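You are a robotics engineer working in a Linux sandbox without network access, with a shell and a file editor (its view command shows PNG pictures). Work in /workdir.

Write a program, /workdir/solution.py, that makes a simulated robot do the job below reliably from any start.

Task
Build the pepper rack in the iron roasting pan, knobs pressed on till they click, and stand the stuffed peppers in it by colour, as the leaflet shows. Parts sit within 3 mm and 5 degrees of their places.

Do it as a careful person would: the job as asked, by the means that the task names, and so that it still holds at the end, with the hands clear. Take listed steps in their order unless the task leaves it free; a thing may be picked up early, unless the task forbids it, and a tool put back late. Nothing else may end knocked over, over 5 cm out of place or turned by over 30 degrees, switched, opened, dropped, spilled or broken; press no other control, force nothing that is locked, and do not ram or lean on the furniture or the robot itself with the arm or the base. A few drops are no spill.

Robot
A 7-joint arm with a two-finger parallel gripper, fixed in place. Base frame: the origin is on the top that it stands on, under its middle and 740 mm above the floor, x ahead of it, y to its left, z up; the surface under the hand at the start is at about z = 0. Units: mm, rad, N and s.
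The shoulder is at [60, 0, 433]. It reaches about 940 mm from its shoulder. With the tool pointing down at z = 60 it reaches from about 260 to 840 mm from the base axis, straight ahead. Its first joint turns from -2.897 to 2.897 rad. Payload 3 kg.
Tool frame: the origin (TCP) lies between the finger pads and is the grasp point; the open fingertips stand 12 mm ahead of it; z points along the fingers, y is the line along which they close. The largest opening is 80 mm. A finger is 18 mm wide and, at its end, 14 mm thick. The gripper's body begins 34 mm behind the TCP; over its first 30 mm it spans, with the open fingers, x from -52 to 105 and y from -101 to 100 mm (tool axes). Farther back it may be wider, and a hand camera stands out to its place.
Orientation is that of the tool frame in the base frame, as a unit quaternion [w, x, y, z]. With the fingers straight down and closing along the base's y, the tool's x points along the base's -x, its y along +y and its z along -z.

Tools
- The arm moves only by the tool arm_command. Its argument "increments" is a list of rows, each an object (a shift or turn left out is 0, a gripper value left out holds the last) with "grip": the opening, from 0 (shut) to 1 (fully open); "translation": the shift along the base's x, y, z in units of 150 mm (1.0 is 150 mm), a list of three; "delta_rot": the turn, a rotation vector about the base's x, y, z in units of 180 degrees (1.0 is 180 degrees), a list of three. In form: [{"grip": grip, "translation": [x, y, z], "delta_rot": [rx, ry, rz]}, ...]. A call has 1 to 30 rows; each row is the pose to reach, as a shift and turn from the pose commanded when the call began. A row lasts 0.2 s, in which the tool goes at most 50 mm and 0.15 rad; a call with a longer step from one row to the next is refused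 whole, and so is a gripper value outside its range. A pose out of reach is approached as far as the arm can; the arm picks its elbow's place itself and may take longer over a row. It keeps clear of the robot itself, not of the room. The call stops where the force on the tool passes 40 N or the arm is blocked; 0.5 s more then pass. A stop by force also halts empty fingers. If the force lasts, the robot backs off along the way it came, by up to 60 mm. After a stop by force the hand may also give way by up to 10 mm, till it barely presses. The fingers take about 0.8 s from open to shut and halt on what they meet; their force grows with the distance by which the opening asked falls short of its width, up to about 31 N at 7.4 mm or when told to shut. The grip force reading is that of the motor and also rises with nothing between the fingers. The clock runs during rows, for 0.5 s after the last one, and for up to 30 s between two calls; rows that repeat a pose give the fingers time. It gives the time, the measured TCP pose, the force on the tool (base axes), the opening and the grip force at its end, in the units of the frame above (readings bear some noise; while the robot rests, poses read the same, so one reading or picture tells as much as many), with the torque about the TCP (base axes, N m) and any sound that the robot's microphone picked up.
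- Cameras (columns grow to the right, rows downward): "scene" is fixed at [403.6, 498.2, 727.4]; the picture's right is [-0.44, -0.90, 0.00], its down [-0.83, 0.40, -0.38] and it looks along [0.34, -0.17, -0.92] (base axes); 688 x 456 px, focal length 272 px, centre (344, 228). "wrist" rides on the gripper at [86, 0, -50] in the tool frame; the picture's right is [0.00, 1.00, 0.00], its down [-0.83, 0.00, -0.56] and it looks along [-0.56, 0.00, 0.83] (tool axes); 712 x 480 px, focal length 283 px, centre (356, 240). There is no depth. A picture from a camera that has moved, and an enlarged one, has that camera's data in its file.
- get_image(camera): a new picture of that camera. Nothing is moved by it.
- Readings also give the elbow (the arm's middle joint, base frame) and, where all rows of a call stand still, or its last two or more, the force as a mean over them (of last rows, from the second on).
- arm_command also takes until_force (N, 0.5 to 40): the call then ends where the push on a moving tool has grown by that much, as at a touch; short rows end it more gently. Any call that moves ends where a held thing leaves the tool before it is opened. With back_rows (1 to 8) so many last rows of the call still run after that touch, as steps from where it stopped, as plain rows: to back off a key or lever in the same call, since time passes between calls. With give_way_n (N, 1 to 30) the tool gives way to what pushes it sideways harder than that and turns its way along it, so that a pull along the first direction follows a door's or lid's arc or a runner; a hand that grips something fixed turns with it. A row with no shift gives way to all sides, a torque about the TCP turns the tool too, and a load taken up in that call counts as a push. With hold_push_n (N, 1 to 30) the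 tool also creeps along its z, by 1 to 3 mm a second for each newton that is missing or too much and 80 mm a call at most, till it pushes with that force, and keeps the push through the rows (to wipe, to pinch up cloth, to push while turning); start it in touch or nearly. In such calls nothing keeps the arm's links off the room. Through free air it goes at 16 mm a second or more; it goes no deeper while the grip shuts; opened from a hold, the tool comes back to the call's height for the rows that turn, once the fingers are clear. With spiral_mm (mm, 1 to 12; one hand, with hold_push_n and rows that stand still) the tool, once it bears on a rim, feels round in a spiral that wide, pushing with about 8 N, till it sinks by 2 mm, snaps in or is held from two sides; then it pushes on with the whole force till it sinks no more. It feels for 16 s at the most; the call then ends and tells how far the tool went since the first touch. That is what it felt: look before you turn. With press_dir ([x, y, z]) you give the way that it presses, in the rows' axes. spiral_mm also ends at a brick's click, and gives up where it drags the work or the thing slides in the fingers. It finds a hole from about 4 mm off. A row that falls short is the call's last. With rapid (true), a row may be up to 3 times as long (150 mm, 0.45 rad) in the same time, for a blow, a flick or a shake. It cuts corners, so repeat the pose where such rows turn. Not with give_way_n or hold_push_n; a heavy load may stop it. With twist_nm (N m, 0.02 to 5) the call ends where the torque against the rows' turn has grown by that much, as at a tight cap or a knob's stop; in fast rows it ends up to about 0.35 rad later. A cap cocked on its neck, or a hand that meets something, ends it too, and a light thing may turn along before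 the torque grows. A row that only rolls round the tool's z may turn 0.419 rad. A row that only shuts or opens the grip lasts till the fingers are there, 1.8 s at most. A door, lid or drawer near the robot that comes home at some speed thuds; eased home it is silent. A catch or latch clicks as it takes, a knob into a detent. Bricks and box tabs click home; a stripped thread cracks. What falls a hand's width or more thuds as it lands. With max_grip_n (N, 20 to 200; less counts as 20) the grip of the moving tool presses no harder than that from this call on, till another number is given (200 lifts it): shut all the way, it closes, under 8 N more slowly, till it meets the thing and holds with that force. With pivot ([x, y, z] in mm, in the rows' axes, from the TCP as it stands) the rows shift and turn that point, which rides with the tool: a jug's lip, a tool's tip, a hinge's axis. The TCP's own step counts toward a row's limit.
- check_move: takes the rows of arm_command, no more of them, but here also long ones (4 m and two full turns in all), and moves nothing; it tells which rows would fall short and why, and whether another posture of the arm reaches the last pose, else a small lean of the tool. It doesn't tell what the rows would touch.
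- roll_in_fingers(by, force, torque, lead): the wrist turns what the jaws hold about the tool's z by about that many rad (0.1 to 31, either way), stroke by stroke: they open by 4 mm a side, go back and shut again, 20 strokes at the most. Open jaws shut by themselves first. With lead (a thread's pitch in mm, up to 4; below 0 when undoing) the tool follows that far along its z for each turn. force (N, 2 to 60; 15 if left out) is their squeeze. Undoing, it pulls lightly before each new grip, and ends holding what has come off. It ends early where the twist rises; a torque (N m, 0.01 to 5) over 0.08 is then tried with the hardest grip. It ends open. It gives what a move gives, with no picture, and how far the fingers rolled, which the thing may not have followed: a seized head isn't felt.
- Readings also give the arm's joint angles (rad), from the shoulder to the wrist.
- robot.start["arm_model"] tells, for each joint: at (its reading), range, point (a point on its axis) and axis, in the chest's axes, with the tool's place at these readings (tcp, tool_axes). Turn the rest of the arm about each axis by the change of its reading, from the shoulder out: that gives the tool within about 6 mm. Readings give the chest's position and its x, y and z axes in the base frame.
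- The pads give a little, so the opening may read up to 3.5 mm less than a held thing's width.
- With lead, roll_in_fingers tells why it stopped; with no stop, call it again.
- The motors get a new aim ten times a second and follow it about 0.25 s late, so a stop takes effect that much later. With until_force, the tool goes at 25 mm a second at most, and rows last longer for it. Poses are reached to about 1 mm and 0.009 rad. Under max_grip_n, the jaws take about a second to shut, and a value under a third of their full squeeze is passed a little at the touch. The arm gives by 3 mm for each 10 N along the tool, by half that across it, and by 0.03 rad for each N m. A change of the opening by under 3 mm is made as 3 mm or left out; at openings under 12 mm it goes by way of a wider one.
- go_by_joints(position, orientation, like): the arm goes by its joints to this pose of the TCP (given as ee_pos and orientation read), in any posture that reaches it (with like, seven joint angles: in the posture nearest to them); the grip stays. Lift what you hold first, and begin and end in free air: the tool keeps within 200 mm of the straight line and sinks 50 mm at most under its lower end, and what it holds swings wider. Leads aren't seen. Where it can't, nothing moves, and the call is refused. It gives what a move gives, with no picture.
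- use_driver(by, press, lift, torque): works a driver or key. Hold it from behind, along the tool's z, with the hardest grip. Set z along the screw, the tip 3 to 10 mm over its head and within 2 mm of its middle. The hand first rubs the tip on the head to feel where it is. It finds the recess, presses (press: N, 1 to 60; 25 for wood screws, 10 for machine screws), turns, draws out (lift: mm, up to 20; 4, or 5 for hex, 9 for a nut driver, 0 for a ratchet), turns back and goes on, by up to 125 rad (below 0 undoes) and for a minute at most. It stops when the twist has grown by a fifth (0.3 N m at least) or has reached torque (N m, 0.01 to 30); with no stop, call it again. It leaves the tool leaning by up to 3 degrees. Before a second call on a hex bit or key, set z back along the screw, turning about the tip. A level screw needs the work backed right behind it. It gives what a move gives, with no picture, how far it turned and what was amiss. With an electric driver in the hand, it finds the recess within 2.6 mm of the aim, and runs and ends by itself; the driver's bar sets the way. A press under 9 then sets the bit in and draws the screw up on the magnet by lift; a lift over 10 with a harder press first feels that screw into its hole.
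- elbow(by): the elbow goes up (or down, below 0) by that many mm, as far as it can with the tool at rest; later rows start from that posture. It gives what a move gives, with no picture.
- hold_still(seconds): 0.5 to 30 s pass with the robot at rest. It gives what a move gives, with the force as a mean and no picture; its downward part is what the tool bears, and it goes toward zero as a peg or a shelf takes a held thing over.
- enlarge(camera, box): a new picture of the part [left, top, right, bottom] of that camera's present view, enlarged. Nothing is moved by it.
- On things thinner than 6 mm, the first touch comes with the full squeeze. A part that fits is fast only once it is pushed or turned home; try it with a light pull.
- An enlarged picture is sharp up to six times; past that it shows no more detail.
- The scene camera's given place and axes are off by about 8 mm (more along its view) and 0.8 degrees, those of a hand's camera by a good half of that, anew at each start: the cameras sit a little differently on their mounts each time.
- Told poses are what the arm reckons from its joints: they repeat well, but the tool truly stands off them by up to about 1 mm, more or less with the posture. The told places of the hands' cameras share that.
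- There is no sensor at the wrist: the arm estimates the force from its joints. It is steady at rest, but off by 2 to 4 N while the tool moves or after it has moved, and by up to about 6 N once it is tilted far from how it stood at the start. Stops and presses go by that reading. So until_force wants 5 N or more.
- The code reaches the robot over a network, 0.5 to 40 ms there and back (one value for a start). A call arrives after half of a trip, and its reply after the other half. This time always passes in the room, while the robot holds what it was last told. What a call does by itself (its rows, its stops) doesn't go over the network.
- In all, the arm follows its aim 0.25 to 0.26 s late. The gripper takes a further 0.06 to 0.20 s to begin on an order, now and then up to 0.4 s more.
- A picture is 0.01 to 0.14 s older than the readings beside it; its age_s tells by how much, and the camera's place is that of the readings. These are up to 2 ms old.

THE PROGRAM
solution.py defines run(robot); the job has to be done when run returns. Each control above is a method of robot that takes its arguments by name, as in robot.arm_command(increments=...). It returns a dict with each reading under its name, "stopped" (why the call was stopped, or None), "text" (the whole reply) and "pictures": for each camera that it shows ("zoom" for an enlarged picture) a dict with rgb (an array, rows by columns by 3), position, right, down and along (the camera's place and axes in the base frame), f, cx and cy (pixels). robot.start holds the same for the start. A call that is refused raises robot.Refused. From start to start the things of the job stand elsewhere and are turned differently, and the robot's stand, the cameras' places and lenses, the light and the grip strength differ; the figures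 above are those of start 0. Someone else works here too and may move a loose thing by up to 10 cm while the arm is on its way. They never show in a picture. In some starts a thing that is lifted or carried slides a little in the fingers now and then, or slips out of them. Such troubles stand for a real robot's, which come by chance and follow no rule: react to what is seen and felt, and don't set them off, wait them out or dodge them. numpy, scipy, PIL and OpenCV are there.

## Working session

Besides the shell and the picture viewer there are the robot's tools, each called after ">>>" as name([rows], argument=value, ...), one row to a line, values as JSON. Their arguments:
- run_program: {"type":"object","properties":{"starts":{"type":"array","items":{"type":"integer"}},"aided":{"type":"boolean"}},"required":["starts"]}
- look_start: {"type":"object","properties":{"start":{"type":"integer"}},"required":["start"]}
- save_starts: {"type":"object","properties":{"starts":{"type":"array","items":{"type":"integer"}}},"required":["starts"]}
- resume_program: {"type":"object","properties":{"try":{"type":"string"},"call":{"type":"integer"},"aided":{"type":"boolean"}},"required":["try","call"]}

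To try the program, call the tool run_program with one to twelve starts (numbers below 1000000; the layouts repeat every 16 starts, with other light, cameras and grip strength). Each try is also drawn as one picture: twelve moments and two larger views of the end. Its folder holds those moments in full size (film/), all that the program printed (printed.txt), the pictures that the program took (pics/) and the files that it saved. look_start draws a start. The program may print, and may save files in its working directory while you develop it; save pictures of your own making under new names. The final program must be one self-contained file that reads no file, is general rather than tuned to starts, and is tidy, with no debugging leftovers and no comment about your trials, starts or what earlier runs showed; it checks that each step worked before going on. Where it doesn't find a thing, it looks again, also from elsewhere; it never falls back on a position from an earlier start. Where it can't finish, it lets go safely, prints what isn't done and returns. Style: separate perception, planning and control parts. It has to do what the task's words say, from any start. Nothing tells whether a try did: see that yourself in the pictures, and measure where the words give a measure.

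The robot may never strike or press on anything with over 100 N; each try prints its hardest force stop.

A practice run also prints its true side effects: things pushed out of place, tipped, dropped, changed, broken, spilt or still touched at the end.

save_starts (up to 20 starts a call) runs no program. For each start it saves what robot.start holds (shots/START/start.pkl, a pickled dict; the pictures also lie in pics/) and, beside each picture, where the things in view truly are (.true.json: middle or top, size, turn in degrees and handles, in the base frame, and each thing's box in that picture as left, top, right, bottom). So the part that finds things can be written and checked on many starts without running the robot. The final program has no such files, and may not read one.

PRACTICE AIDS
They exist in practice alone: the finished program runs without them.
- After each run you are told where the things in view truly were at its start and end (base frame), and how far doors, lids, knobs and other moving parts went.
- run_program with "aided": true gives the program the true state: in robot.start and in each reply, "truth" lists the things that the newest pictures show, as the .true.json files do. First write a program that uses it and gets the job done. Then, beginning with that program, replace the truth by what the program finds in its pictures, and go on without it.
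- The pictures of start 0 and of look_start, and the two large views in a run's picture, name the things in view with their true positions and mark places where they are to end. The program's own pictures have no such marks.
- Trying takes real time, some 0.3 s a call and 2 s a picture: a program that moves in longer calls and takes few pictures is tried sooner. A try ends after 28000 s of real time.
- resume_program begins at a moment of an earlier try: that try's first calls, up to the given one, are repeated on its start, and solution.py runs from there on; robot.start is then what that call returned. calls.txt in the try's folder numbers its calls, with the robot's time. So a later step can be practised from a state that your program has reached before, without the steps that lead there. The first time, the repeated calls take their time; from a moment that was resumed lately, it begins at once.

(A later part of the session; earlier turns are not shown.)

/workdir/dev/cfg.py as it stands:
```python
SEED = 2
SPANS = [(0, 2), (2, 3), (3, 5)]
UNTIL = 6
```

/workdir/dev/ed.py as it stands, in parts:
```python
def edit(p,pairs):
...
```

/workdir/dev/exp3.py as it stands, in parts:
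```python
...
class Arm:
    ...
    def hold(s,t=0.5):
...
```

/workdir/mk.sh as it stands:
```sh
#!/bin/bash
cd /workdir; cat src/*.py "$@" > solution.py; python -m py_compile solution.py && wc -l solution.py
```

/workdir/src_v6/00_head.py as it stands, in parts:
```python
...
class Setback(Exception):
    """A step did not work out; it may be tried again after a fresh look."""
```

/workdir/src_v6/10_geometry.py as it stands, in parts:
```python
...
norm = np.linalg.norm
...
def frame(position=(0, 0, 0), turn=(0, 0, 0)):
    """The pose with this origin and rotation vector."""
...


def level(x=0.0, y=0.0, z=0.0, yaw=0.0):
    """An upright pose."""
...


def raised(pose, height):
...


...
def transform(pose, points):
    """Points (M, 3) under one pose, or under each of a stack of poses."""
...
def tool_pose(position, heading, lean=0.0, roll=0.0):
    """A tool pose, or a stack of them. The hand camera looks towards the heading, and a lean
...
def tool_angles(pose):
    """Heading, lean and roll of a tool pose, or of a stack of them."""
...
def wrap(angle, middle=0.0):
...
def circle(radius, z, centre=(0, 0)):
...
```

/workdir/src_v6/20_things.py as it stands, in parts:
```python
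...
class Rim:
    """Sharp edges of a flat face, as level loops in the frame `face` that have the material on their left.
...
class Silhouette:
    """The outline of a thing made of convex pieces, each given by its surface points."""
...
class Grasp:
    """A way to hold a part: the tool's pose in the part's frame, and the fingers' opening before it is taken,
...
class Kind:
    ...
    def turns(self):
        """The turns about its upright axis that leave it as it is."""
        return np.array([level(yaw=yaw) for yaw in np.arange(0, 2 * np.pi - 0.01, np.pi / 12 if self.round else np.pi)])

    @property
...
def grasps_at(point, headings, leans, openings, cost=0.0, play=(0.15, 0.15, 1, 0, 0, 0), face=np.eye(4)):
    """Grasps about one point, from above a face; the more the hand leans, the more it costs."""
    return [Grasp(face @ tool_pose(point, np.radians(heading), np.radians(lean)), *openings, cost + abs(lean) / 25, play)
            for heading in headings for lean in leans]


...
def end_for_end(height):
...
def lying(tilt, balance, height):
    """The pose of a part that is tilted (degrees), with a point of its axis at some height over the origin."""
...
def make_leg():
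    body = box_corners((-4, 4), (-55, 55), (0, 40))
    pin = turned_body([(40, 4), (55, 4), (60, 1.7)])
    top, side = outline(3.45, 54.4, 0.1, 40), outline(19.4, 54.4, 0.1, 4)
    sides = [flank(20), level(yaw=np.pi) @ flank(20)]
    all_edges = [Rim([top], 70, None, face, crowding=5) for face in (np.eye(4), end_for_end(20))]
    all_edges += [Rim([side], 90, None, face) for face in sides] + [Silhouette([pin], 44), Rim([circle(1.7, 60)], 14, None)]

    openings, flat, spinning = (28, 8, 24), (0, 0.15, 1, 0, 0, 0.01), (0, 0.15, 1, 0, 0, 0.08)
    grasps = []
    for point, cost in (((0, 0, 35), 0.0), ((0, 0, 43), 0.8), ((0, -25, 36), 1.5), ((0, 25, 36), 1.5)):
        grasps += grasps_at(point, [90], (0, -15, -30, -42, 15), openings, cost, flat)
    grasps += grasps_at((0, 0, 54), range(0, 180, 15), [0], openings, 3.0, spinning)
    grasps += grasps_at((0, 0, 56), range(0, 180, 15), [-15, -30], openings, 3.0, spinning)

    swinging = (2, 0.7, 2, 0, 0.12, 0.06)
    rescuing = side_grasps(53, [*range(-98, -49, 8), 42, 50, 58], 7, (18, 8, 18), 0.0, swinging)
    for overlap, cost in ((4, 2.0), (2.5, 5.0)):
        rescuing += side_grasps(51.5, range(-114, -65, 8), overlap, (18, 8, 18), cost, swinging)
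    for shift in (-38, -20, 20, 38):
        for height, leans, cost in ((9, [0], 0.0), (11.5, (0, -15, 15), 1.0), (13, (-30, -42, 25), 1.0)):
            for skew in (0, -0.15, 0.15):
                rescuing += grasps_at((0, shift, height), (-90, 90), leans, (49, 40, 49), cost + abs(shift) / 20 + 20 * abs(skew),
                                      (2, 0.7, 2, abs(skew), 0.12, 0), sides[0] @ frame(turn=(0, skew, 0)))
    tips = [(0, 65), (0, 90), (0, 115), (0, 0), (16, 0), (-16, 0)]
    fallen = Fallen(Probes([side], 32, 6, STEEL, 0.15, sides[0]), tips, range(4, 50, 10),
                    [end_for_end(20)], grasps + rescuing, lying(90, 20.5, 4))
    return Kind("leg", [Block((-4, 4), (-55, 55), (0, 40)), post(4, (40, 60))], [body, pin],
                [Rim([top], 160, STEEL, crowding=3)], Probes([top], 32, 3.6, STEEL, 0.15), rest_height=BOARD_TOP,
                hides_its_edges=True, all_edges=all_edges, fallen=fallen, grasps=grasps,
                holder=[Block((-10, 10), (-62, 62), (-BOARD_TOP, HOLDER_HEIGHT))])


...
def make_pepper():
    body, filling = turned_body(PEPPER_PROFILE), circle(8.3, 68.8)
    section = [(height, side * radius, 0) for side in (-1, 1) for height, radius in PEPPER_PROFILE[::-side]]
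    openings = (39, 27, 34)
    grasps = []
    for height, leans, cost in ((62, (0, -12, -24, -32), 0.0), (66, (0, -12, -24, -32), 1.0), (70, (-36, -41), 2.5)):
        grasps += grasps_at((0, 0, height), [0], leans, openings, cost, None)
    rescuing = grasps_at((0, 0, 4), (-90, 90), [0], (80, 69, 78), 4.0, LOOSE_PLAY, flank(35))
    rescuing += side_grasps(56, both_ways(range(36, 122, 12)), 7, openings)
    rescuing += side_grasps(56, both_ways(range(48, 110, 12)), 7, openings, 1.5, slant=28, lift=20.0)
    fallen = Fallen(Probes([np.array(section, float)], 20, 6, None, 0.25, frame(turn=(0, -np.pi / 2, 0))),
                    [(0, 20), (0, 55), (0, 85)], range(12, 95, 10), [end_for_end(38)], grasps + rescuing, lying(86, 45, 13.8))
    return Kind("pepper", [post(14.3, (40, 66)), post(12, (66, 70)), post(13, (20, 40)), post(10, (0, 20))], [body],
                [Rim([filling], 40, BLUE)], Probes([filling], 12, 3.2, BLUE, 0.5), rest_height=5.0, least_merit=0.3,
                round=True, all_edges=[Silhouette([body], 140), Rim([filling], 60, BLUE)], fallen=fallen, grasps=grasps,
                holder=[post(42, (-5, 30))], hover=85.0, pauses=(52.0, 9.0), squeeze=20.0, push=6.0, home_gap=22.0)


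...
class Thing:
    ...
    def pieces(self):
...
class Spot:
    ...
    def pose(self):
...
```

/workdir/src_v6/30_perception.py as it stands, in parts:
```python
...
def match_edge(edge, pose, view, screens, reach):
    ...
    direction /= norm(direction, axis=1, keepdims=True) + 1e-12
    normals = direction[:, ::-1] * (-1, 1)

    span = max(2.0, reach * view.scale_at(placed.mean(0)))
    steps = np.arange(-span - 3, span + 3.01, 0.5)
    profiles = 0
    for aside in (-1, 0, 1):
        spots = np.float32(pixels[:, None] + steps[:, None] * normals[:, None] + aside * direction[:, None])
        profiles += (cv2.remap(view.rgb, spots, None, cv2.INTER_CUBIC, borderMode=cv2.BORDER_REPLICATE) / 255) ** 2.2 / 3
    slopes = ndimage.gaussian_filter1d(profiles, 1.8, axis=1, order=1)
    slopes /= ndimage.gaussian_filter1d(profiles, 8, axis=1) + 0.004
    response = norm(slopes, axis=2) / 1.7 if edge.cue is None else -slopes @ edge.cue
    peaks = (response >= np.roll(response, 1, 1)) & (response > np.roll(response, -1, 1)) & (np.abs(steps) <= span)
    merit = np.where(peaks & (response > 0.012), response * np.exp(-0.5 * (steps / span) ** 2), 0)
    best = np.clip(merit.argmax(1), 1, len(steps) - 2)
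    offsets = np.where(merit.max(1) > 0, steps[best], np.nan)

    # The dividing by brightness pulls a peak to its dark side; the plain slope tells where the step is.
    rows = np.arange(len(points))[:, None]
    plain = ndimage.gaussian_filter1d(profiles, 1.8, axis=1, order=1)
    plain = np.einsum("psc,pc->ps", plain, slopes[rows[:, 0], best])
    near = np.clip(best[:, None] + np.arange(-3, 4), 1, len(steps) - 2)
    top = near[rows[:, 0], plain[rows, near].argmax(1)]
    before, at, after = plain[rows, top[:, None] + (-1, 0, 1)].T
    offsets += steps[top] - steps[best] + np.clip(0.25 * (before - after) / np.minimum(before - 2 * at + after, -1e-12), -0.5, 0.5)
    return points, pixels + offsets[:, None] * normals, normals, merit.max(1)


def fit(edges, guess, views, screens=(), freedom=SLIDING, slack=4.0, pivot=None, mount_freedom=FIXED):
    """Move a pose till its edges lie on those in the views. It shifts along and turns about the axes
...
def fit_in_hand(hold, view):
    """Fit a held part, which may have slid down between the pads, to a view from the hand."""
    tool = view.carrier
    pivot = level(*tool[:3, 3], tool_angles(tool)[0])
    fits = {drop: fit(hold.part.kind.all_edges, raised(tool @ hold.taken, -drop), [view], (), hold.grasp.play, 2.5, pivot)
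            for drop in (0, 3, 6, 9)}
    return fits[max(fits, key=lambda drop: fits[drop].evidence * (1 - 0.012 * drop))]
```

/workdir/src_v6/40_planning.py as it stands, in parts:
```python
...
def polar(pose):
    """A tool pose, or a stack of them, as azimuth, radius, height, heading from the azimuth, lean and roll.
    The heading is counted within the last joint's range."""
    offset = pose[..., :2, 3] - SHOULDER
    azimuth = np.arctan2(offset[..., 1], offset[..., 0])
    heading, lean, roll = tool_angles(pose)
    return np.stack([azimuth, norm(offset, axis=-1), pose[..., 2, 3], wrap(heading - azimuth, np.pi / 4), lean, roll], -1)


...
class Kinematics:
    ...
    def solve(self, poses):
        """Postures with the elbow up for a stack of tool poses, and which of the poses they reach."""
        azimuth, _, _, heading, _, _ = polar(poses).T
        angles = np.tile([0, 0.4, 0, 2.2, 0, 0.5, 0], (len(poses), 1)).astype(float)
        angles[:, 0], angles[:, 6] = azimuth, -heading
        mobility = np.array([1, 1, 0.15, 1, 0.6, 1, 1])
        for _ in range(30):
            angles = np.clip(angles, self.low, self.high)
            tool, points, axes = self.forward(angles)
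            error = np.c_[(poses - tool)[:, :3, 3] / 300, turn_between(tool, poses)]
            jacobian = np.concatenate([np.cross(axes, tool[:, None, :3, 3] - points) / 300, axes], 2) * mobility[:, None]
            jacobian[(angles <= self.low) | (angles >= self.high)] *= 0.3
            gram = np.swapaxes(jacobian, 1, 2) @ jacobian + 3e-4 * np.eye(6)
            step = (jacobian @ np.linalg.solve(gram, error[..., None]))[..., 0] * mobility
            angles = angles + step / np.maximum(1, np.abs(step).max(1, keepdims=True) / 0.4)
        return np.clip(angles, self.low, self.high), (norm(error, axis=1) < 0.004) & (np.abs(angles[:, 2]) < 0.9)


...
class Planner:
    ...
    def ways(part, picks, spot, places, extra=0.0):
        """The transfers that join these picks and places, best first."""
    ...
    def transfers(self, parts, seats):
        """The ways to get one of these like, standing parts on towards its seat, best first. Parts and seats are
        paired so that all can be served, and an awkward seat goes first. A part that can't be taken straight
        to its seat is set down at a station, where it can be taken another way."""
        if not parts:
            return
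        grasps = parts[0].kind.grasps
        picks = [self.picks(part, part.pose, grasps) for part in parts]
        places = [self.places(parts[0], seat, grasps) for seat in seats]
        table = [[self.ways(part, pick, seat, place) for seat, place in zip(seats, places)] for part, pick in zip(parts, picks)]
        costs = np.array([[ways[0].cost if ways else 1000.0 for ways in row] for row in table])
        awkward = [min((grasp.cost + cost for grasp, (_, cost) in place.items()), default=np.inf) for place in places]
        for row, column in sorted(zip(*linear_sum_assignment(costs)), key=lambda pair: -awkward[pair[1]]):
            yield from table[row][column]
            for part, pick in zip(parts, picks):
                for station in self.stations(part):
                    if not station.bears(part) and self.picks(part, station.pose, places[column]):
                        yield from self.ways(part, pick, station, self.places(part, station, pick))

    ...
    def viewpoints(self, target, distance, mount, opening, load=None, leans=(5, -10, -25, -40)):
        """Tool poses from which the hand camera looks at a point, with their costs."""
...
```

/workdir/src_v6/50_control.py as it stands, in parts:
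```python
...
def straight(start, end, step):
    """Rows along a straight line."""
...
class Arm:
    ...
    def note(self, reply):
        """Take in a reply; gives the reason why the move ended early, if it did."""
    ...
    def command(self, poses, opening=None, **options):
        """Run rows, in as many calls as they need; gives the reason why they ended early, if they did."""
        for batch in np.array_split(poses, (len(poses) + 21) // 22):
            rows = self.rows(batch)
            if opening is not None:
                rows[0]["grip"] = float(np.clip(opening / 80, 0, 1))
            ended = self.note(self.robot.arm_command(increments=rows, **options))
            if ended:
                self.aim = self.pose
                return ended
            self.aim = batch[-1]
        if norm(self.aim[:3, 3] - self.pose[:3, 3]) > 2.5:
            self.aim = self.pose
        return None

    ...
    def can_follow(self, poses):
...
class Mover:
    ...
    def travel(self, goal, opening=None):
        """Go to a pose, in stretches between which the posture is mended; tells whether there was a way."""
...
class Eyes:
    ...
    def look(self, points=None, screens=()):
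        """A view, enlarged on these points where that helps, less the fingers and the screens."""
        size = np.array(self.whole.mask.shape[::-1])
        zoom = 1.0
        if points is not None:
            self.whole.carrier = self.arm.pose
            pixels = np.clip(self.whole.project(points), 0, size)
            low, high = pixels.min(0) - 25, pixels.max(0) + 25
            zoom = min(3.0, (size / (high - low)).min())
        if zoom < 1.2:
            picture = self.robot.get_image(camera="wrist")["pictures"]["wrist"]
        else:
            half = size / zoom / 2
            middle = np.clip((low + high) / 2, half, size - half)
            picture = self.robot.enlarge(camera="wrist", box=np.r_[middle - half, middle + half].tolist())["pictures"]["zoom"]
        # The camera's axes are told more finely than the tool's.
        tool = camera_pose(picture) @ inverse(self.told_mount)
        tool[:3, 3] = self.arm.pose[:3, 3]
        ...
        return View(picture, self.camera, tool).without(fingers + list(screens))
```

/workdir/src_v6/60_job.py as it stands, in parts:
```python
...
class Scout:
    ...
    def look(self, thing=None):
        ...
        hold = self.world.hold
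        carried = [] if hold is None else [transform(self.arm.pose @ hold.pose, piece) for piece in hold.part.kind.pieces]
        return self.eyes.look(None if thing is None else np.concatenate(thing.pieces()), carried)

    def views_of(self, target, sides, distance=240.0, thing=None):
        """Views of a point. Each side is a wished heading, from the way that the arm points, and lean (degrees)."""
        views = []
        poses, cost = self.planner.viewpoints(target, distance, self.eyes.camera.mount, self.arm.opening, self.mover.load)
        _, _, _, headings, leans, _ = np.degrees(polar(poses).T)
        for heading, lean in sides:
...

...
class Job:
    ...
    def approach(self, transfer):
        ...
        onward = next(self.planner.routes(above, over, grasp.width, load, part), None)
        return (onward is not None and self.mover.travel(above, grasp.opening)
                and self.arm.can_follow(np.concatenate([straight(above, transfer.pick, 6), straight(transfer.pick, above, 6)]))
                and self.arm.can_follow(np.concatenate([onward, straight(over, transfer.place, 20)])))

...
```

```bash
cd /workdir && cat > /tmp/e1.py <<'E'
exec(open('dev/ed.py').read())
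edit('src/20_things.py',[
('''    return [Grasp(face @ tool_pose(point, np.radians(heading), np.radians(lean)), *openings, cost + abs(lean) / 25, play)
''','''    return [Grasp(face @ tool_pose(point, *np.radians([heading, lean])), *openings, cost + abs(lean) / 25, play)
'''),
('''    all_edges += [Rim([side], 90, None, face) for face in sides] + [Silhouette([pin], 44), Rim([circle(1.7, 60)], 14, None)]
''','''    all_edges += [Rim([side], 90, None, face) for face in sides]
    all_edges += [Silhouette([pin], 44), Rim([circle(1.7, 60)], 14, None)]
'''),
('''                rescuing += grasps_at((0, shift, height), (-90, 90), leans, (49, 40, 49), cost + abs(shift) / 20 + 20 * abs(skew),
                                      (2, 0.7, 2, abs(skew), 0.12, 0), sides[0] @ frame(turn=(0, skew, 0)))
''','''                rescuing += grasps_at((0, shift, height), (-90, 90), leans, (49, 40, 49),
                                      cost + abs(shift) / 20 + 20 * abs(skew), (2, 0.7, 2, abs(skew), 0.12, 0),
                                      sides[0] @ frame(turn=(0, skew, 0)))
'''),
('''                    [(0, 20), (0, 55), (0, 85)], range(12, 95, 10), [end_for_end(38)], grasps + rescuing, lying(86, 45, 13.8))
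''','''                    [(0, 20), (0, 55), (0, 85)], range(12, 95, 10), [end_for_end(38)], grasps + rescuing,
                    lying(86, 45, 13.8))
'''),
('''        return np.array([level(yaw=yaw) for yaw in np.arange(0, 2 * np.pi - 0.01, np.pi / 12 if self.round else np.pi)])
''','''        return np.array([level(yaw=yaw) for yaw in np.radians(range(0, 360, 15 if self.round else 180))])
'''),
])
edit('src/30_perception.py',[
('''        profiles += (cv2.remap(view.rgb, spots, None, cv2.INTER_CUBIC, borderMode=cv2.BORDER_REPLICATE) / 255) ** 2.2 / 3
''','''        samples = cv2.remap(view.rgb, spots, None, cv2.INTER_CUBIC, borderMode=cv2.BORDER_REPLICATE)
        profiles += (samples / 255) ** 2.2 / 3
'''),
('''    offsets += steps[top] - steps[best] + np.clip(0.25 * (before - after) / np.minimum(before - 2 * at + after, -1e-12), -0.5, 0.5)
''','''    vertex = 0.25 * (before - after) / np.minimum(before - 2 * at + after, -1e-12)
    offsets += steps[top] - steps[best] + np.clip(vertex, -0.5, 0.5)
'''),
('''    tool = view.carrier
    pivot = level(*tool[:3, 3], tool_angles(tool)[0])
    fits = {drop: fit(hold.part.kind.all_edges, raised(tool @ hold.taken, -drop), [view], (), hold.grasp.play, 2.5, pivot)
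''','''    tool, edges = view.carrier, hold.part.kind.all_edges
    pivot = level(*tool[:3, 3], tool_angles(tool)[0])
    fits = {drop: fit(edges, raised(tool @ hold.taken, -drop), [view], (), hold.grasp.play, 2.5, pivot)
'''),
])
edit('src/40_planning.py',[
('''    return np.stack([azimuth, norm(offset, axis=-1), pose[..., 2, 3], wrap(heading - azimuth, np.pi / 4), lean, roll], -1)
''','''    heading = wrap(heading - azimuth, np.pi / 4)
    return np.stack([azimuth, norm(offset, axis=-1), pose[..., 2, 3], heading, lean, roll], -1)
'''),
('''            jacobian = np.concatenate([np.cross(axes, tool[:, None, :3, 3] - points) / 300, axes], 2) * mobility[:, None]
''','''            levers = tool[:, None, :3, 3] - points
            jacobian = np.concatenate([np.cross(axes, levers) / 300, axes], 2) * mobility[:, None]
'''),
('''        table = [[self.ways(part, pick, seat, place) for seat, place in zip(seats, places)] for part, pick in zip(parts, picks)]
''','''        table = [[self.ways(part, pick, seat, place) for seat, place in zip(seats, places)]
                 for part, pick in zip(parts, picks)]
'''),
])
edit('src/50_control.py',[
('''            picture = self.robot.enlarge(camera="wrist", box=np.r_[middle - half, middle + half].tolist())["pictures"]["zoom"]
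''','''            box = np.r_[middle - half, middle + half].tolist()
            picture = self.robot.enlarge(camera="wrist", box=box)["pictures"]["zoom"]
'''),
('''            ended = self.note(self.robot.arm_command(increments=rows, **options))
            if ended:
''','''            try:
                ended = self.note(self.robot.arm_command(increments=rows, **options))
            except self.robot.Refused as refusal:
                raise Setback(f"a move was refused: {refusal}") from refusal
            if ended:
'''),
])
edit('src/60_job.py',[
('''        carried = [] if hold is None else [transform(self.arm.pose @ hold.pose, piece) for piece in hold.part.kind.pieces]
''','''        carried = [] if hold is None else Thing(hold.part.kind, self.arm.pose @ hold.pose).pieces()
'''),
('''        views = []
        poses, cost = self.planner.viewpoints(target, distance, self.eyes.camera.mount, self.arm.opening, self.mover.load)
''','''        views, mount = [], self.eyes.camera.mount
        poses, cost = self.planner.viewpoints(target, distance, mount, self.arm.opening, self.mover.load)
'''),
('''        return (onward is not None and self.mover.travel(above, grasp.opening)
                and self.arm.can_follow(np.concatenate([straight(above, transfer.pick, 6), straight(transfer.pick, above, 6)]))
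''','''        dip = np.concatenate([straight(above, transfer.pick, 6), straight(transfer.pick, above, 6)])
        return (onward is not None and self.mover.travel(above, grasp.opening) and self.arm.can_follow(dip)
'''),
])
E
python /tmp/e1.py && awk 'length > 120 {print FILENAME":"FNR": "length": "$0}' src/*.py; cat dev/hooks.py | head -80; cat dev/spy.py | head -60
```

```text
# ---- practice only: prints the measures behind each decision
DEV = []
def _r(a, n=1): return np.round(a, n).tolist()
_locate = locate
_in_find = [0]
def locate(thing, views, world, slack=4.0, mount_freedom=FIXED):
    r, c = _locate(thing, views, world, slack, mount_freedom)
    if _in_find[0]: _in_find.append((round(float(r.support), 2), round(float(c), 2), *r.pose[:2, 3].round().astype(int).tolist()))
    else: print(" see", thing.name, "sup %.2f clear %.2f doubt %.2f" % (r.support, c, r.doubt), _r((r.pose - thing.pose)[:2, 3]), _r(np.degrees(wrap(yaw_of(r.pose) - yaw_of(thing.pose)))))
    return r, c
_rp = recognise_base
_fit = fit
def recognise_base(base, views, world, slack):
    global fit
    got = []; _in_find[0] = 1
    def fit(*a, **k):
        r = _fit(*a, **k); got.append("%.2f/%.2f/%.0f" % (r.support, r.doubt, r.evidence)); return r
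    try: pose = _rp(base, views, world, slack)
    finally: fit = _fit; _in_find[:] = [0]
    print(" pan", base.name, len(views), *got, "NO" if pose is None else "kept" if pose is base.pose else (_r((pose - world.pan.pose)[:2, 3]), _r(np.degrees(wrap(yaw_of(pose) - yaw_of(world.pan.pose))))))
    return pose
_find = find
def find(kind, views, world, centre, radius, count=1, *a, **k):
    _in_find[:] = [1]
    try: found = _find(kind, views, world, centre, radius, count, *a, **k)
    finally: _in_find[0] = 0
    print("find", kind.name, len(found), "of", count, [(t.colour or "")[:1] + str(t.pose[:3, 3].round().astype(int).tolist()) for t, _ in found], "|", _in_find[1:count + 4])
    return found
_fih = fit_in_hand
def fit_in_hand(hold, view):
    r = _fih(hold, view); tool = view.carrier
    pivot = level(*tool[:3, 3], tool_angles(tool)[0]); ch = inverse(pivot) @ r.pose @ inverse(tool @ hold.taken) @ pivot
    print(" hand", hold.part.name, "sup %.2f doubt %.2f" % (r.support, r.doubt), _r(ch[:3, 3]), _r(np.degrees(turn_between(np.eye(4), ch))))
    DEV.append((len(LOG) - 1, hold.part.kind.name, hold.taken, view.camera.mount, hold.grasp.play, tool, r.pose))
    return r
def _d(kind, T): return f"{transform(T, kind.middle).round().astype(int).tolist()} az{np.degrees(np.arctan2(T[1,2],T[0,2])):.0f} tilt{np.degrees(tilt_of(T)):.0f}"
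_refit = refit
_in_ff = [0]
def refit(part, views, world, slack):
    r, c = _refit(part, views, world, slack)
    if _in_ff[0]: _in_ff.append(f"{r.support:.2f}/{c:.2f}{_d(part.kind, r.pose)}")
    else: print(" refit", part.name, "sup %.2f clear %.2f doubt %.2f ev %.0f" % (r.support, c, r.doubt, r.evidence), _d(part.kind, r.pose), len(views))
    return r, c
_ff = find_fallen
def find_fallen(part, views, world, centre, radius, ceiling):
    _in_ff[:] = [1]
    try: found = _ff(part, views, world, centre, radius, ceiling)
    finally: _in_ff[0] = 0
    print("fallen", part.name, radius, len(found), " ".join(_in_ff[1:4]))
    return found
_take = Job.take
def _take2(self, t):
    g = t.grasp
    print("TAKE", t.part.name, round(t.cost, 1), _r(np.degrees(polar(t.pick)[3:6]), 0), _r(np.degrees(polar(t.place)[3:5]), 0), _r(g.tool[:3, 3]), "" if g in t.part.kind.grasps else f"phi{np.degrees(tool_angles(g.tool)[1]):.0f} slant{g.slant is not None} to {_d(t.part.kind, t.spot.pose)}", self.arm.reading["time_s"])
    _take(self, t)
Job.take = _take2
_let = Job.let_go
def _let2(self, spot, final):
    print(" seated", _r((self.arm.pose - self.placing(spot))[:3, 3]), self.arm.sounds, final)
    _let(self, spot, final)
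Job.let_go = _let2
WORLDS = []
_advance = Job.advance
def _advance2(self, seats):
    w = self.world; every = [s for st in w.steps for s in st]; f = lambda ts: [(t.kind.name, t.pose, t.colour) for t in ts]
    WORLDS.append(dict(call=len(LOG) - 1, pan=w.pan.pose, leaflet=w.leaflet.pose, board=w.board, homes=[(s.kind.name, s.pose) for s in w.homes],
                       loose=f(w.loose), lost=f(w.lost), built=[every.index(s) for s in w.built], mount=self.scout.eyes.camera.mount))
    return _advance(self, seats)
Job.advance = _advance2
_run0 = run
def run(robot):
    try: _run0(robot)
    finally:
        robot.get_image(camera="scene"); _pk.dump(DEV, open("dev.pkl", "wb")); _pk.dump(WORLDS, open("worlds.pkl", "wb"))


# ---- practice only: logs every call and hides the truth from the program
import pickle as _pk, traceback as _tb, time as _tm
_real_run = run
LOG = []
class _Spy:
    def __init__(s, robot):
        s._r = robot; s.Refused = robot.Refused
        s.start = {k: v for k, v in robot.start.items() if k != "truth"}
        s._keep("start", {}, robot.start)
    def _keep(s, name, kw, r):
        r = dict(r)
        if r.get("pictures"):
            r["pictures"] = {c: {k: v for k, v in dict(p).items() if k != "rgb"} for c, p in r["pictures"].items()}
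        LOG.append((name, kw, r))
    def __getattr__(s, name):
        def call(**kw):
            try: r = getattr(s._r, name)(**kw)
            except s.Refused as e:
                LOG.append((name, kw, {"refused": str(e)})); raise
            s._keep(name, kw, r)
            return {k: v for k, v in r.items() if k != "truth"}
        return call
def run(robot):
    import sys, io, contextlib
    class Tee(io.TextIOBase):
        def write(s, t):
            if t.strip() and (not LINES or LINES[-1].endswith("\n")): LINES.append(f"[{len(LOG)-1}] ")
            LINES.append(t); return len(t)
    LINES = []
    t0 = _tm.process_time()
    try:
        with contextlib.redirect_stdout(Tee()):
            _real_run(_Spy(robot))
    except SystemExit: pass
    except Exception:
        LINES.append(_tb.format_exc())
    finally:
        _pk.dump(LOG, open("log.pkl", "wb"))
        text = "".join(LINES); open("out.txt", "w").write(text)
        print("cpu", round(_tm.process_time() - t0), "calls", len(LOG), "|".join(l[:70] for l in text.splitlines() if "etback" in l or "Giving" in l or "Error" in l or "is built" in l)[-300:])
```

```bash
cd /workdir && printf 'SEED = 3\nSPANS = [(0, 2), (3, 5), (5, 12)]\nUNTIL = 13\n' > dev/cfg.py && ./mk.sh dev/hooks.py dev/cfg.py dev/drop.py dev/spy.py
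```

```text
2144 solution.py
```

>>> run_program(starts=[144,145,146,147,148,149,150,151], aided=true)

```text
start 144: the program ran to its end; ended at 637 s after 534 calls; force stops 0; side effects: none; picture: runs/026_start144/film.png
truly, at the start (base frame, mm): iron roasting pan middle [543.0, 153.0, 10.0], turned -136.0 degrees; rack leg middle [361.0, 28.0, 38.0], turned -135.0 degrees; rack leg middle [312.0, -22.0, 38.0], turned -135.0 degrees; holed plate middle [393.0, -153.0, 29.0], turned -135.0 degrees; stuffed pepper middle [763.0, 438.0, 40.0], turned -135.0 degrees; stuffed pepper middle [763.0, 358.0, 40.0], turned -135.0 degrees; stuffed pepper middle [684.0, 279.0, 40.0], turned -135.0 degrees; stuffed pepper middle [763.0, 279.0, 40.0], turned -135.0 degrees; stuffed pepper middle [723.0, 398.0, 40.0], turned -135.0 degrees; stuffed pepper middle [644.0, 319.0, 40.0], turned -135.0 degrees; stuffed pepper middle [842.0, 358.0, 40.0], turned -135.0 degrees; stuffed pepper middle [723.0, 319.0, 40.0], turned -135.0 degrees; stuffed pepper middle [684.0, 358.0, 40.0], turned -135.0 degrees; stuffed pepper middle [803.0, 398.0, 40.0], turned -135.0 degrees; stuffed pepper middle [723.0, 240.0, 40.0], turned -135.0 degrees; wooden knob middle [275.0, -76.0, 24.0], turned -110.0 degrees
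truly, at the end (base frame, mm): iron roasting pan middle [543.0, 153.0, 10.0], turned -136.0 degrees; rack leg middle [460.0, 74.0, 35.0], turned -136.0 degrees; holed plate middle [543.0, 153.0, 52.0], turned -136.0 degrees; stuffed pepper middle [566.0, 236.0, 40.0], turned 149.0 degrees; stuffed pepper middle [684.0, 279.0, 40.0], turned -135.0 degrees; stuffed pepper middle [763.0, 279.0, 40.0], turned -135.0 degrees; stuffed pepper middle [530.0, 202.0, 40.0], turned 167.0 degrees; stuffed pepper middle [591.0, 138.0, 40.0], turned 179.0 degrees; stuffed pepper middle [494.0, 168.0, 40.0], turned -31.0 degrees; stuffed pepper middle [555.0, 102.0, 40.0], turned 174.0 degrees; stuffed pepper middle [578.0, 187.0, 40.0], turned -121.0 degrees; stuffed pepper middle [506.0, 119.0, 40.0], turned 59.0 degrees; stuffed pepper middle [542.0, 154.0, 40.0], turned -121.0 degrees; wooden knob middle [625.0, 232.0, 64.0], turned -96.0 degrees; wooden knob middle [460.0, 74.0, 64.0], turned -168.0 degrees; pepper filling block middle [743.0, 339.0, 18.0], turned -135.0 degrees
cpu 68 calls 535 [62] Setback: dropped on purpose.|[224] Setback: dropped on purpose.|[450] Setback: dropped on purpose.|[533] Setback: test is built.

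start 145: the program ran to its end; ended at 660 s after 556 calls; force stops 0; side effects: none; picture: runs/026_start145/film.png
truly, at the start (base frame, mm): iron roasting pan middle [278.0, -95.0, 10.0], turned -137.0 degrees; rack leg middle [114.0, -220.0, 38.0], turned -135.0 degrees; rack leg middle [64.0, -269.0, 38.0], turned -135.0 degrees; holed plate middle [146.0, -400.0, 29.0], turned -135.0 degrees; stuffed pepper middle [515.0, 190.0, 40.0], turned -135.0 degrees; stuffed pepper middle [515.0, 111.0, 40.0], turned -135.0 degrees; stuffed pepper middle [436.0, 32.0, 40.0], turned -135.0 degrees; stuffed pepper middle [515.0, 32.0, 40.0], turned -135.0 degrees; stuffed pepper middle [476.0, 151.0, 40.0], turned -135.0 degrees; stuffed pepper middle [397.0, 71.0, 40.0], turned -135.0 degrees; stuffed pepper middle [595.0, 111.0, 40.0], turned -135.0 degrees; stuffed pepper middle [476.0, 71.0, 40.0], turned -135.0 degrees; stuffed pepper middle [436.0, 111.0, 40.0], turned -135.0 degrees; stuffed pepper middle [555.0, 151.0, 40.0], turned -135.0 degrees; stuffed pepper middle [476.0, -8.0, 40.0], turned -135.0 degrees; wooden knob middle [28.0, -337.0, 24.0], turned 25.0 degrees
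truly, at the end (base frame, mm): iron roasting pan middle [278.0, -95.0, 10.0], turned -137.0 degrees; rack leg middle [195.0, -172.0, 35.0], turned -137.0 degrees; rack leg middle [361.0, -17.0, 35.0], turned -137.0 degrees; holed plate middle [278.0, -95.0, 52.0], turned -137.0 degrees; stuffed pepper middle [194.0, -114.0, 40.0], turned 163.0 degrees; stuffed pepper middle [326.0, -111.0, 40.0], turned -170.0 degrees; stuffed pepper middle [291.0, -144.0, 40.0], turned -167.0 degrees; stuffed pepper middle [266.0, -46.0, 40.0], turned 163.0 degrees; stuffed pepper middle [230.0, -81.0, 40.0], turned 178.0 degrees; stuffed pepper middle [315.0, -61.0, 40.0], turned -137.0 degrees; stuffed pepper middle [279.0, -95.0, 40.0], turned -137.0 degrees; stuffed pepper middle [243.0, -128.0, 40.0], turned -167.0 degrees; wooden knob middle [361.0, -17.0, 64.0], turned 114.0 degrees; wooden knob middle [195.0, -172.0, 64.0], turned -148.0 degrees; ribbed parts board middle [100.0, -354.0, 11.0], turned -135.0 degrees; rack leaflet middle [541.0, -242.0, 133.0], turned -126.0 degrees
cpu 66 calls 557 [102] Setback: dropped on purpose.|[219] Setback: dropped on purpose.|[472] Setback: dropped on purpose.|[555] Setback: test is built.

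start 146: the program ran to its end; ended at 1180 s after 889 calls; force stops 0; side effects: none; picture: runs/026_start146/film.png
truly, at the start (base frame, mm): iron roasting pan middle [396.0, 0.0, 10.0], turned -141.0 degrees; rack leg middle [217.0, -113.0, 38.0], turned -138.0 degrees; rack leg middle [165.0, -160.0, 38.0], turned -138.0 degrees; holed plate middle [239.0, -295.0, 29.0], turned -138.0 degrees; stuffed pepper middle [622.0, 296.0, 40.0], turned -135.0 degrees; stuffed pepper middle [622.0, 217.0, 40.0], turned -135.0 degrees; stuffed pepper middle [542.0, 138.0, 40.0], turned -135.0 degrees; stuffed pepper middle [622.0, 138.0, 40.0], turned -135.0 degrees; stuffed pepper middle [582.0, 257.0, 40.0], turned -135.0 degrees; stuffed pepper middle [503.0, 177.0, 40.0], turned -135.0 degrees; stuffed pepper middle [701.0, 217.0, 40.0], turned -135.0 degrees; stuffed pepper middle [582.0, 177.0, 40.0], turned -135.0 degrees; stuffed pepper middle [542.0, 217.0, 40.0], turned -135.0 degrees; stuffed pepper middle [661.0, 257.0, 40.0], turned -135.0 degrees; stuffed pepper middle [582.0, 98.0, 40.0], turned -135.0 degrees; wooden knob middle [105.0, -225.0, 24.0], turned -76.0 degrees
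truly, at the end (base frame, mm): iron roasting pan middle [396.0, 0.0, 10.0], turned -141.0 degrees; rack leg middle [485.0, 72.0, 35.0], turned -141.0 degrees; holed plate middle [397.0, 0.0, 52.0], turned -141.0 degrees; stuffed pepper middle [310.0, -13.0, 40.0], turned 144.0 degrees; stuffed pepper middle [622.0, 217.0, 40.0], turned -135.0 degrees; stuffed pepper middle [542.0, 138.0, 40.0], turned -135.0 degrees; stuffed pepper middle [622.0, 138.0, 40.0], turned -135.0 degrees; stuffed pepper middle [406.0, -51.0, 40.0], turned 144.0 degrees; stuffed pepper middle [443.0, -18.0, 40.0], turned 174.0 degrees; stuffed pepper middle [349.0, 19.0, 40.0], turned 159.0 degrees; stuffed pepper middle [388.0, 50.0, 40.0], turned 174.0 degrees; stuffed pepper middle [396.0, 1.0, 40.0], turned -141.0 degrees; stuffed pepper middle [436.0, 32.0, 40.0], turned -126.0 degrees; stuffed pepper middle [357.0, -30.0, 40.0], turned -141.0 degrees; wooden knob middle [485.0, 72.0, 64.0], turned -15.0 degrees; wooden knob middle [308.0, -71.0, 64.0], turned -43.0 degrees
cpu 231 calls 890 133] Setback: dropped on purpose.|[437] Setback: dropped on purpose.|[466] Setback: no way was found to move a knob.|[494] Setback: no way was found to move a knob.|[574] Setback: a move ended early: out of reach, approached as far as |[780] Setback: dropped on purpose.|[888] Setback: test is built.

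start 147: the program ran to its end; ended at 1097 s after 892 calls; force stops 0; side effects: none; picture: runs/026_start147/film.png
truly, at the start (base frame, mm): iron roasting pan middle [373.0, -78.0, 10.0], turned 135.0 degrees; rack leg middle [136.0, -172.0, 38.0], turned -135.0 degrees; rack leg middle [86.0, -222.0, 38.0], turned -135.0 degrees; holed plate middle [167.0, -353.0, 29.0], turned -135.0 degrees; stuffed pepper middle [551.0, 225.0, 40.0], turned -135.0 degrees; stuffed pepper middle [551.0, 146.0, 40.0], turned -135.0 degrees; stuffed pepper middle [472.0, 67.0, 40.0], turned -135.0 degrees; stuffed pepper middle [551.0, 67.0, 40.0], turned -135.0 degrees; stuffed pepper middle [511.0, 186.0, 40.0], turned -135.0 degrees; stuffed pepper middle [432.0, 107.0, 40.0], turned -135.0 degrees; stuffed pepper middle [630.0, 146.0, 40.0], turned -135.0 degrees; stuffed pepper middle [511.0, 107.0, 40.0], turned -135.0 degrees; stuffed pepper middle [472.0, 146.0, 40.0], turned -135.0 degrees; stuffed pepper middle [590.0, 186.0, 40.0], turned -135.0 degrees; stuffed pepper middle [511.0, 27.0, 40.0], turned -135.0 degrees; wooden knob middle [37.0, -271.0, 24.0], turned 45.0 degrees
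truly, at the end (base frame, mm): iron roasting pan middle [373.0, -78.0, 10.0], turned 135.0 degrees; rack leg middle [293.0, 4.0, 35.0], turned -46.0 degrees; rack leg middle [453.0, -159.0, 35.0], turned -45.0 degrees; holed plate middle [373.0, -78.0, 52.0], turned -45.0 degrees; stuffed pepper middle [551.0, 225.0, 40.0], turned -135.0 degrees; stuffed pepper middle [551.0, 146.0, 40.0], turned -135.0 degrees; stuffed pepper middle [551.0, 67.0, 40.0], turned -135.0 degrees; stuffed pepper middle [630.0, 146.0, 40.0], turned -135.0 degrees; stuffed pepper middle [511.0, 107.0, 40.0], turned -135.0 degrees; stuffed pepper middle [590.0, 186.0, 40.0], turned -135.0 degrees; stuffed pepper middle [511.0, 27.0, 40.0], turned -135.0 degrees; wooden knob middle [180.0, -110.0, 13.0], turned 93.0 degrees; wooden knob middle [453.0, -159.0, 64.0], turned 135.0 degrees; ribbed parts board middle [121.0, -307.0, 11.0], turned -135.0 degrees; rack leaflet middle [495.0, -315.0, 133.0], turned -134.0 degrees
cpu 173 calls 893 nob.|[770] Setback: no way was found to move a knob.|[800] Setback: no way was found to move a knob.|[830] Setback: no way was found to move a knob.|[860] Setback: no way was found to move a knob.|[890] Setback: no way was found to move a knob.|[890] Giving up: too many attempts brought no progress.

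start 148: the program ran to its end; ended at 1690 s after 1005 calls; force stops 0; side effects: none; picture: runs/026_start148/film.png
truly, at the start (base frame, mm): iron roasting pan middle [531.0, 134.0, 10.0], turned -140.0 degrees; rack leg middle [361.0, 28.0, 38.0], turned -135.0 degrees; rack leg middle [312.0, -22.0, 38.0], turned -135.0 degrees; holed plate middle [393.0, -153.0, 29.0], turned -135.0 degrees; stuffed pepper middle [763.0, 438.0, 40.0], turned -135.0 degrees; stuffed pepper middle [763.0, 359.0, 40.0], turned -135.0 degrees; stuffed pepper middle [684.0, 279.0, 40.0], turned -135.0 degrees; stuffed pepper middle [763.0, 279.0, 40.0], turned -135.0 degrees; stuffed pepper middle [723.0, 398.0, 40.0], turned -135.0 degrees; stuffed pepper middle [644.0, 319.0, 40.0], turned -135.0 degrees; stuffed pepper middle [842.0, 359.0, 40.0], turned -135.0 degrees; stuffed pepper middle [723.0, 319.0, 40.0], turned -135.0 degrees; stuffed pepper middle [684.0, 359.0, 40.0], turned -135.0 degrees; stuffed pepper middle [803.0, 398.0, 40.0], turned -135.0 degrees; stuffed pepper middle [723.0, 240.0, 40.0], turned -135.0 degrees; wooden knob middle [304.0, -76.0, 24.0], turned 85.0 degrees
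truly, at the end (base frame, mm): iron roasting pan middle [531.0, 134.0, 10.0], turned -140.0 degrees; rack leg middle [619.0, 206.0, 35.0], turned -140.0 degrees; holed plate middle [532.0, 133.0, 52.0], turned -140.0 degrees; stuffed pepper middle [763.0, 438.0, 40.0], turned -135.0 degrees; stuffed pepper middle [763.0, 359.0, 40.0], turned -135.0 degrees; stuffed pepper middle [684.0, 279.0, 40.0], turned -135.0 degrees; stuffed pepper middle [763.0, 279.0, 40.0], turned -135.0 degrees; stuffed pepper middle [723.0, 398.0, 40.0], turned -135.0 degrees; stuffed pepper middle [644.0, 319.0, 40.0], turned -135.0 degrees; stuffed pepper middle [842.0, 359.0, 40.0], turned -135.0 degrees; stuffed pepper middle [723.0, 319.0, 40.0], turned -135.0 degrees; stuffed pepper middle [570.0, 165.0, 40.0], turned -110.0 degrees; stuffed pepper middle [802.0, 400.0, 39.0], turned -134.0 degrees; stuffed pepper middle [533.0, 134.0, 40.0], turned -125.0 degrees; wooden knob middle [619.0, 206.0, 64.0], turned 35.0 degrees; wooden knob middle [445.0, 60.0, 64.0], turned 63.0 degrees
cpu 244 calls 1006 yellow pepper.|[877] Setback: no way was found to move a yellow pepper.|[923] Setback: no way was found to move a yellow pepper.|[969] Setback: no way was found to move a yellow pepper.|[1003] Setback: no way was found to move a yellow pepper.|[1003] Giving up: too many attempts brought no progress.

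start 149: the program ran to its end; ended at 651 s after 555 calls; force stops 0; side effects: none; picture: runs/026_start149/film.png
truly, at the start (base frame, mm): iron roasting pan middle [283.0, 73.0, 10.0], turned -89.0 degrees; rack leg middle [236.0, -125.0, 38.0], turned -90.0 degrees; rack leg middle [236.0, -195.0, 38.0], turned -90.0 degrees; holed plate middle [386.0, -230.0, 29.0], turned -90.0 degrees; stuffed pepper middle [230.0, 449.0, 40.0], turned -90.0 degrees; stuffed pepper middle [286.0, 393.0, 40.0], turned -90.0 degrees; stuffed pepper middle [286.0, 281.0, 40.0], turned -90.0 degrees; stuffed pepper middle [342.0, 337.0, 40.0], turned -90.0 degrees; stuffed pepper middle [230.0, 393.0, 40.0], turned -90.0 degrees; stuffed pepper middle [230.0, 281.0, 40.0], turned -90.0 degrees; stuffed pepper middle [342.0, 449.0, 40.0], turned -90.0 degrees; stuffed pepper middle [286.0, 337.0, 40.0], turned -90.0 degrees; stuffed pepper middle [230.0, 337.0, 40.0], turned -90.0 degrees; stuffed pepper middle [286.0, 449.0, 40.0], turned -90.0 degrees; stuffed pepper middle [342.0, 281.0, 40.0], turned -90.0 degrees; wooden knob middle [236.0, -265.0, 24.0], turned 90.0 degrees
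truly, at the end (base frame, mm): iron roasting pan middle [283.0, 73.0, 10.0], turned -89.0 degrees; rack leg middle [285.0, -41.0, 35.0], turned -89.0 degrees; rack leg middle [281.0, 187.0, 35.0], turned -89.0 degrees; holed plate middle [283.0, 73.0, 52.0], turned -89.0 degrees; stuffed pepper middle [286.0, 281.0, 40.0], turned -90.0 degrees; stuffed pepper middle [241.0, -2.0, 40.0], turned -134.0 degrees; stuffed pepper middle [327.0, 99.0, 40.0], turned -134.0 degrees; stuffed pepper middle [328.0, 49.0, 40.0], turned -119.0 degrees; stuffed pepper middle [240.0, 97.0, 40.0], turned -149.0 degrees; stuffed pepper middle [239.0, 47.0, 40.0], turned -119.0 degrees; stuffed pepper middle [284.0, 123.0, 40.0], turned -89.0 degrees; stuffed pepper middle [284.0, 73.0, 40.0], turned -103.0 degrees; stuffed pepper middle [284.0, 22.0, 40.0], turned -135.0 degrees; wooden knob middle [281.0, 187.0, 64.0], turned -165.0 degrees; wooden knob middle [285.0, -41.0, 64.0], turned -13.0 degrees; ribbed parts board middle [321.0, -230.0, 11.0], turned -90.0 degrees
cpu 69 calls 556 [105] Setback: dropped on purpose.|[241] Setback: dropped on purpose.|[320] Setback: dropped on purpose.|[554] Setback: test is built.

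start 150: the program ran to its end; ended at 1545 s after 1150 calls; force stops 0; side effects: none; picture: runs/026_start150/film.png
truly, at the start (base frame, mm): iron roasting pan middle [528.0, 138.0, 10.0], turned -128.0 degrees; rack leg middle [361.0, 28.0, 38.0], turned -135.0 degrees; rack leg middle [312.0, -22.0, 38.0], turned -135.0 degrees; holed plate middle [393.0, -153.0, 29.0], turned -135.0 degrees; stuffed pepper middle [763.0, 438.0, 40.0], turned -135.0 degrees; stuffed pepper middle [763.0, 358.0, 40.0], turned -135.0 degrees; stuffed pepper middle [684.0, 279.0, 40.0], turned -135.0 degrees; stuffed pepper middle [763.0, 279.0, 40.0], turned -135.0 degrees; stuffed pepper middle [723.0, 398.0, 40.0], turned -135.0 degrees; stuffed pepper middle [644.0, 319.0, 40.0], turned -135.0 degrees; stuffed pepper middle [842.0, 358.0, 40.0], turned -135.0 degrees; stuffed pepper middle [723.0, 319.0, 40.0], turned -135.0 degrees; stuffed pepper middle [684.0, 358.0, 40.0], turned -135.0 degrees; stuffed pepper middle [803.0, 398.0, 40.0], turned -135.0 degrees; stuffed pepper middle [723.0, 240.0, 40.0], turned -135.0 degrees; wooden knob middle [266.0, -115.0, 24.0], turned 17.0 degrees
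truly, at the end (base frame, mm): iron roasting pan middle [528.0, 138.0, 10.0], turned -128.0 degrees; rack leg middle [598.0, 227.0, 35.0], turned -128.0 degrees; holed plate middle [528.0, 137.0, 52.0], turned -128.0 degrees; stuffed pepper middle [764.0, 438.0, 40.0], turned -135.0 degrees; stuffed pepper middle [764.0, 359.0, 40.0], turned -135.0 degrees; stuffed pepper middle [684.0, 279.0, 40.0], turned -135.0 degrees; stuffed pepper middle [763.0, 279.0, 40.0], turned -135.0 degrees; stuffed pepper middle [509.0, 183.0, 40.0], turned -173.0 degrees; stuffed pepper middle [548.0, 90.0, 40.0], turned -38.0 degrees; stuffed pepper middle [478.0, 145.0, 40.0], turned -23.0 degrees; stuffed pepper middle [578.0, 129.0, 40.0], turned -174.0 degrees; stuffed pepper middle [558.0, 177.0, 40.0], turned -113.0 degrees; stuffed pepper middle [528.0, 138.0, 40.0], turned 67.0 degrees; stuffed pepper middle [497.0, 98.0, 40.0], turned -128.0 degrees; wooden knob middle [457.0, 48.0, 64.0], turned 122.0 degrees; wooden knob middle [598.0, 227.0, 64.0], turned 96.0 degrees
cpu 270 calls 1151 o move a green pepper.|[928] Setback: no way was found to move a green pepper.|[1005] Setback: no way was found to move a green pepper.|[1115] Setback: a pepper does not stand in its place.|[1148] Setback: the green pepper is not where it was.|[1148] Giving up: too many attempts brought no progress.

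start 151: the program ran to its end; ended at 687 s after 606 calls; force stops 0; side effects: none; picture: runs/026_start151/film.png
truly, at the start (base frame, mm): iron roasting pan middle [325.0, -58.0, 10.0], turned -136.0 degrees; rack leg middle [149.0, -185.0, 38.0], turned -135.0 degrees; rack leg middle [100.0, -234.0, 38.0], turned -135.0 degrees; holed plate middle [181.0, -365.0, 29.0], turned -135.0 degrees; stuffed pepper middle [551.0, 225.0, 40.0], turned -135.0 degrees; stuffed pepper middle [551.0, 146.0, 40.0], turned -135.0 degrees; stuffed pepper middle [472.0, 67.0, 40.0], turned -135.0 degrees; stuffed pepper middle [551.0, 67.0, 40.0], turned -135.0 degrees; stuffed pepper middle [511.0, 186.0, 40.0], turned -135.0 degrees; stuffed pepper middle [432.0, 107.0, 40.0], turned -135.0 degrees; stuffed pepper middle [630.0, 146.0, 40.0], turned -135.0 degrees; stuffed pepper middle [511.0, 107.0, 40.0], turned -135.0 degrees; stuffed pepper middle [472.0, 146.0, 40.0], turned -135.0 degrees; stuffed pepper middle [590.0, 186.0, 40.0], turned -135.0 degrees; stuffed pepper middle [511.0, 27.0, 40.0], turned -135.0 degrees; wooden knob middle [50.0, -284.0, 24.0], turned 45.0 degrees
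truly, at the end (base frame, mm): iron roasting pan middle [326.0, -59.0, 10.0], turned -136.0 degrees; rack leg middle [244.0, -138.0, 35.0], turned -136.0 degrees; rack leg middle [407.0, 21.0, 35.0], turned -136.0 degrees; holed plate middle [325.0, -58.0, 52.0], turned -136.0 degrees; stuffed pepper middle [242.0, -79.0, 40.0], turned 149.0 degrees; stuffed pepper middle [471.0, 68.0, 40.0], turned -135.0 degrees; stuffed pepper middle [375.0, -72.0, 40.0], turned -166.0 degrees; stuffed pepper middle [338.0, -107.0, 40.0], turned -166.0 degrees; stuffed pepper middle [313.0, -9.0, 40.0], turned 164.0 degrees; stuffed pepper middle [278.0, -43.0, 40.0], turned 179.0 degrees; stuffed pepper middle [360.0, -25.0, 40.0], turned -144.0 degrees; stuffed pepper middle [326.0, -58.0, 40.0], turned -136.0 degrees; stuffed pepper middle [289.0, -93.0, 40.0], turned -151.0 degrees; wooden knob middle [244.0, -138.0, 64.0], turned 89.0 degrees; wooden knob middle [407.0, 21.0, 64.0], turned 151.0 degrees; ribbed parts board middle [135.0, -319.0, 11.0], turned -135.0 degrees
cpu 81 calls 607 [63] Setback: dropped on purpose.|[149] Setback: the leg did not go home.|[157] Setback: the leg did not go home.|[165] Setback: the leg did not go home.|[300] Setback: dropped on purpose.|[426] Setback: dropped on purpose.|[605] Setback: test is built.
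```

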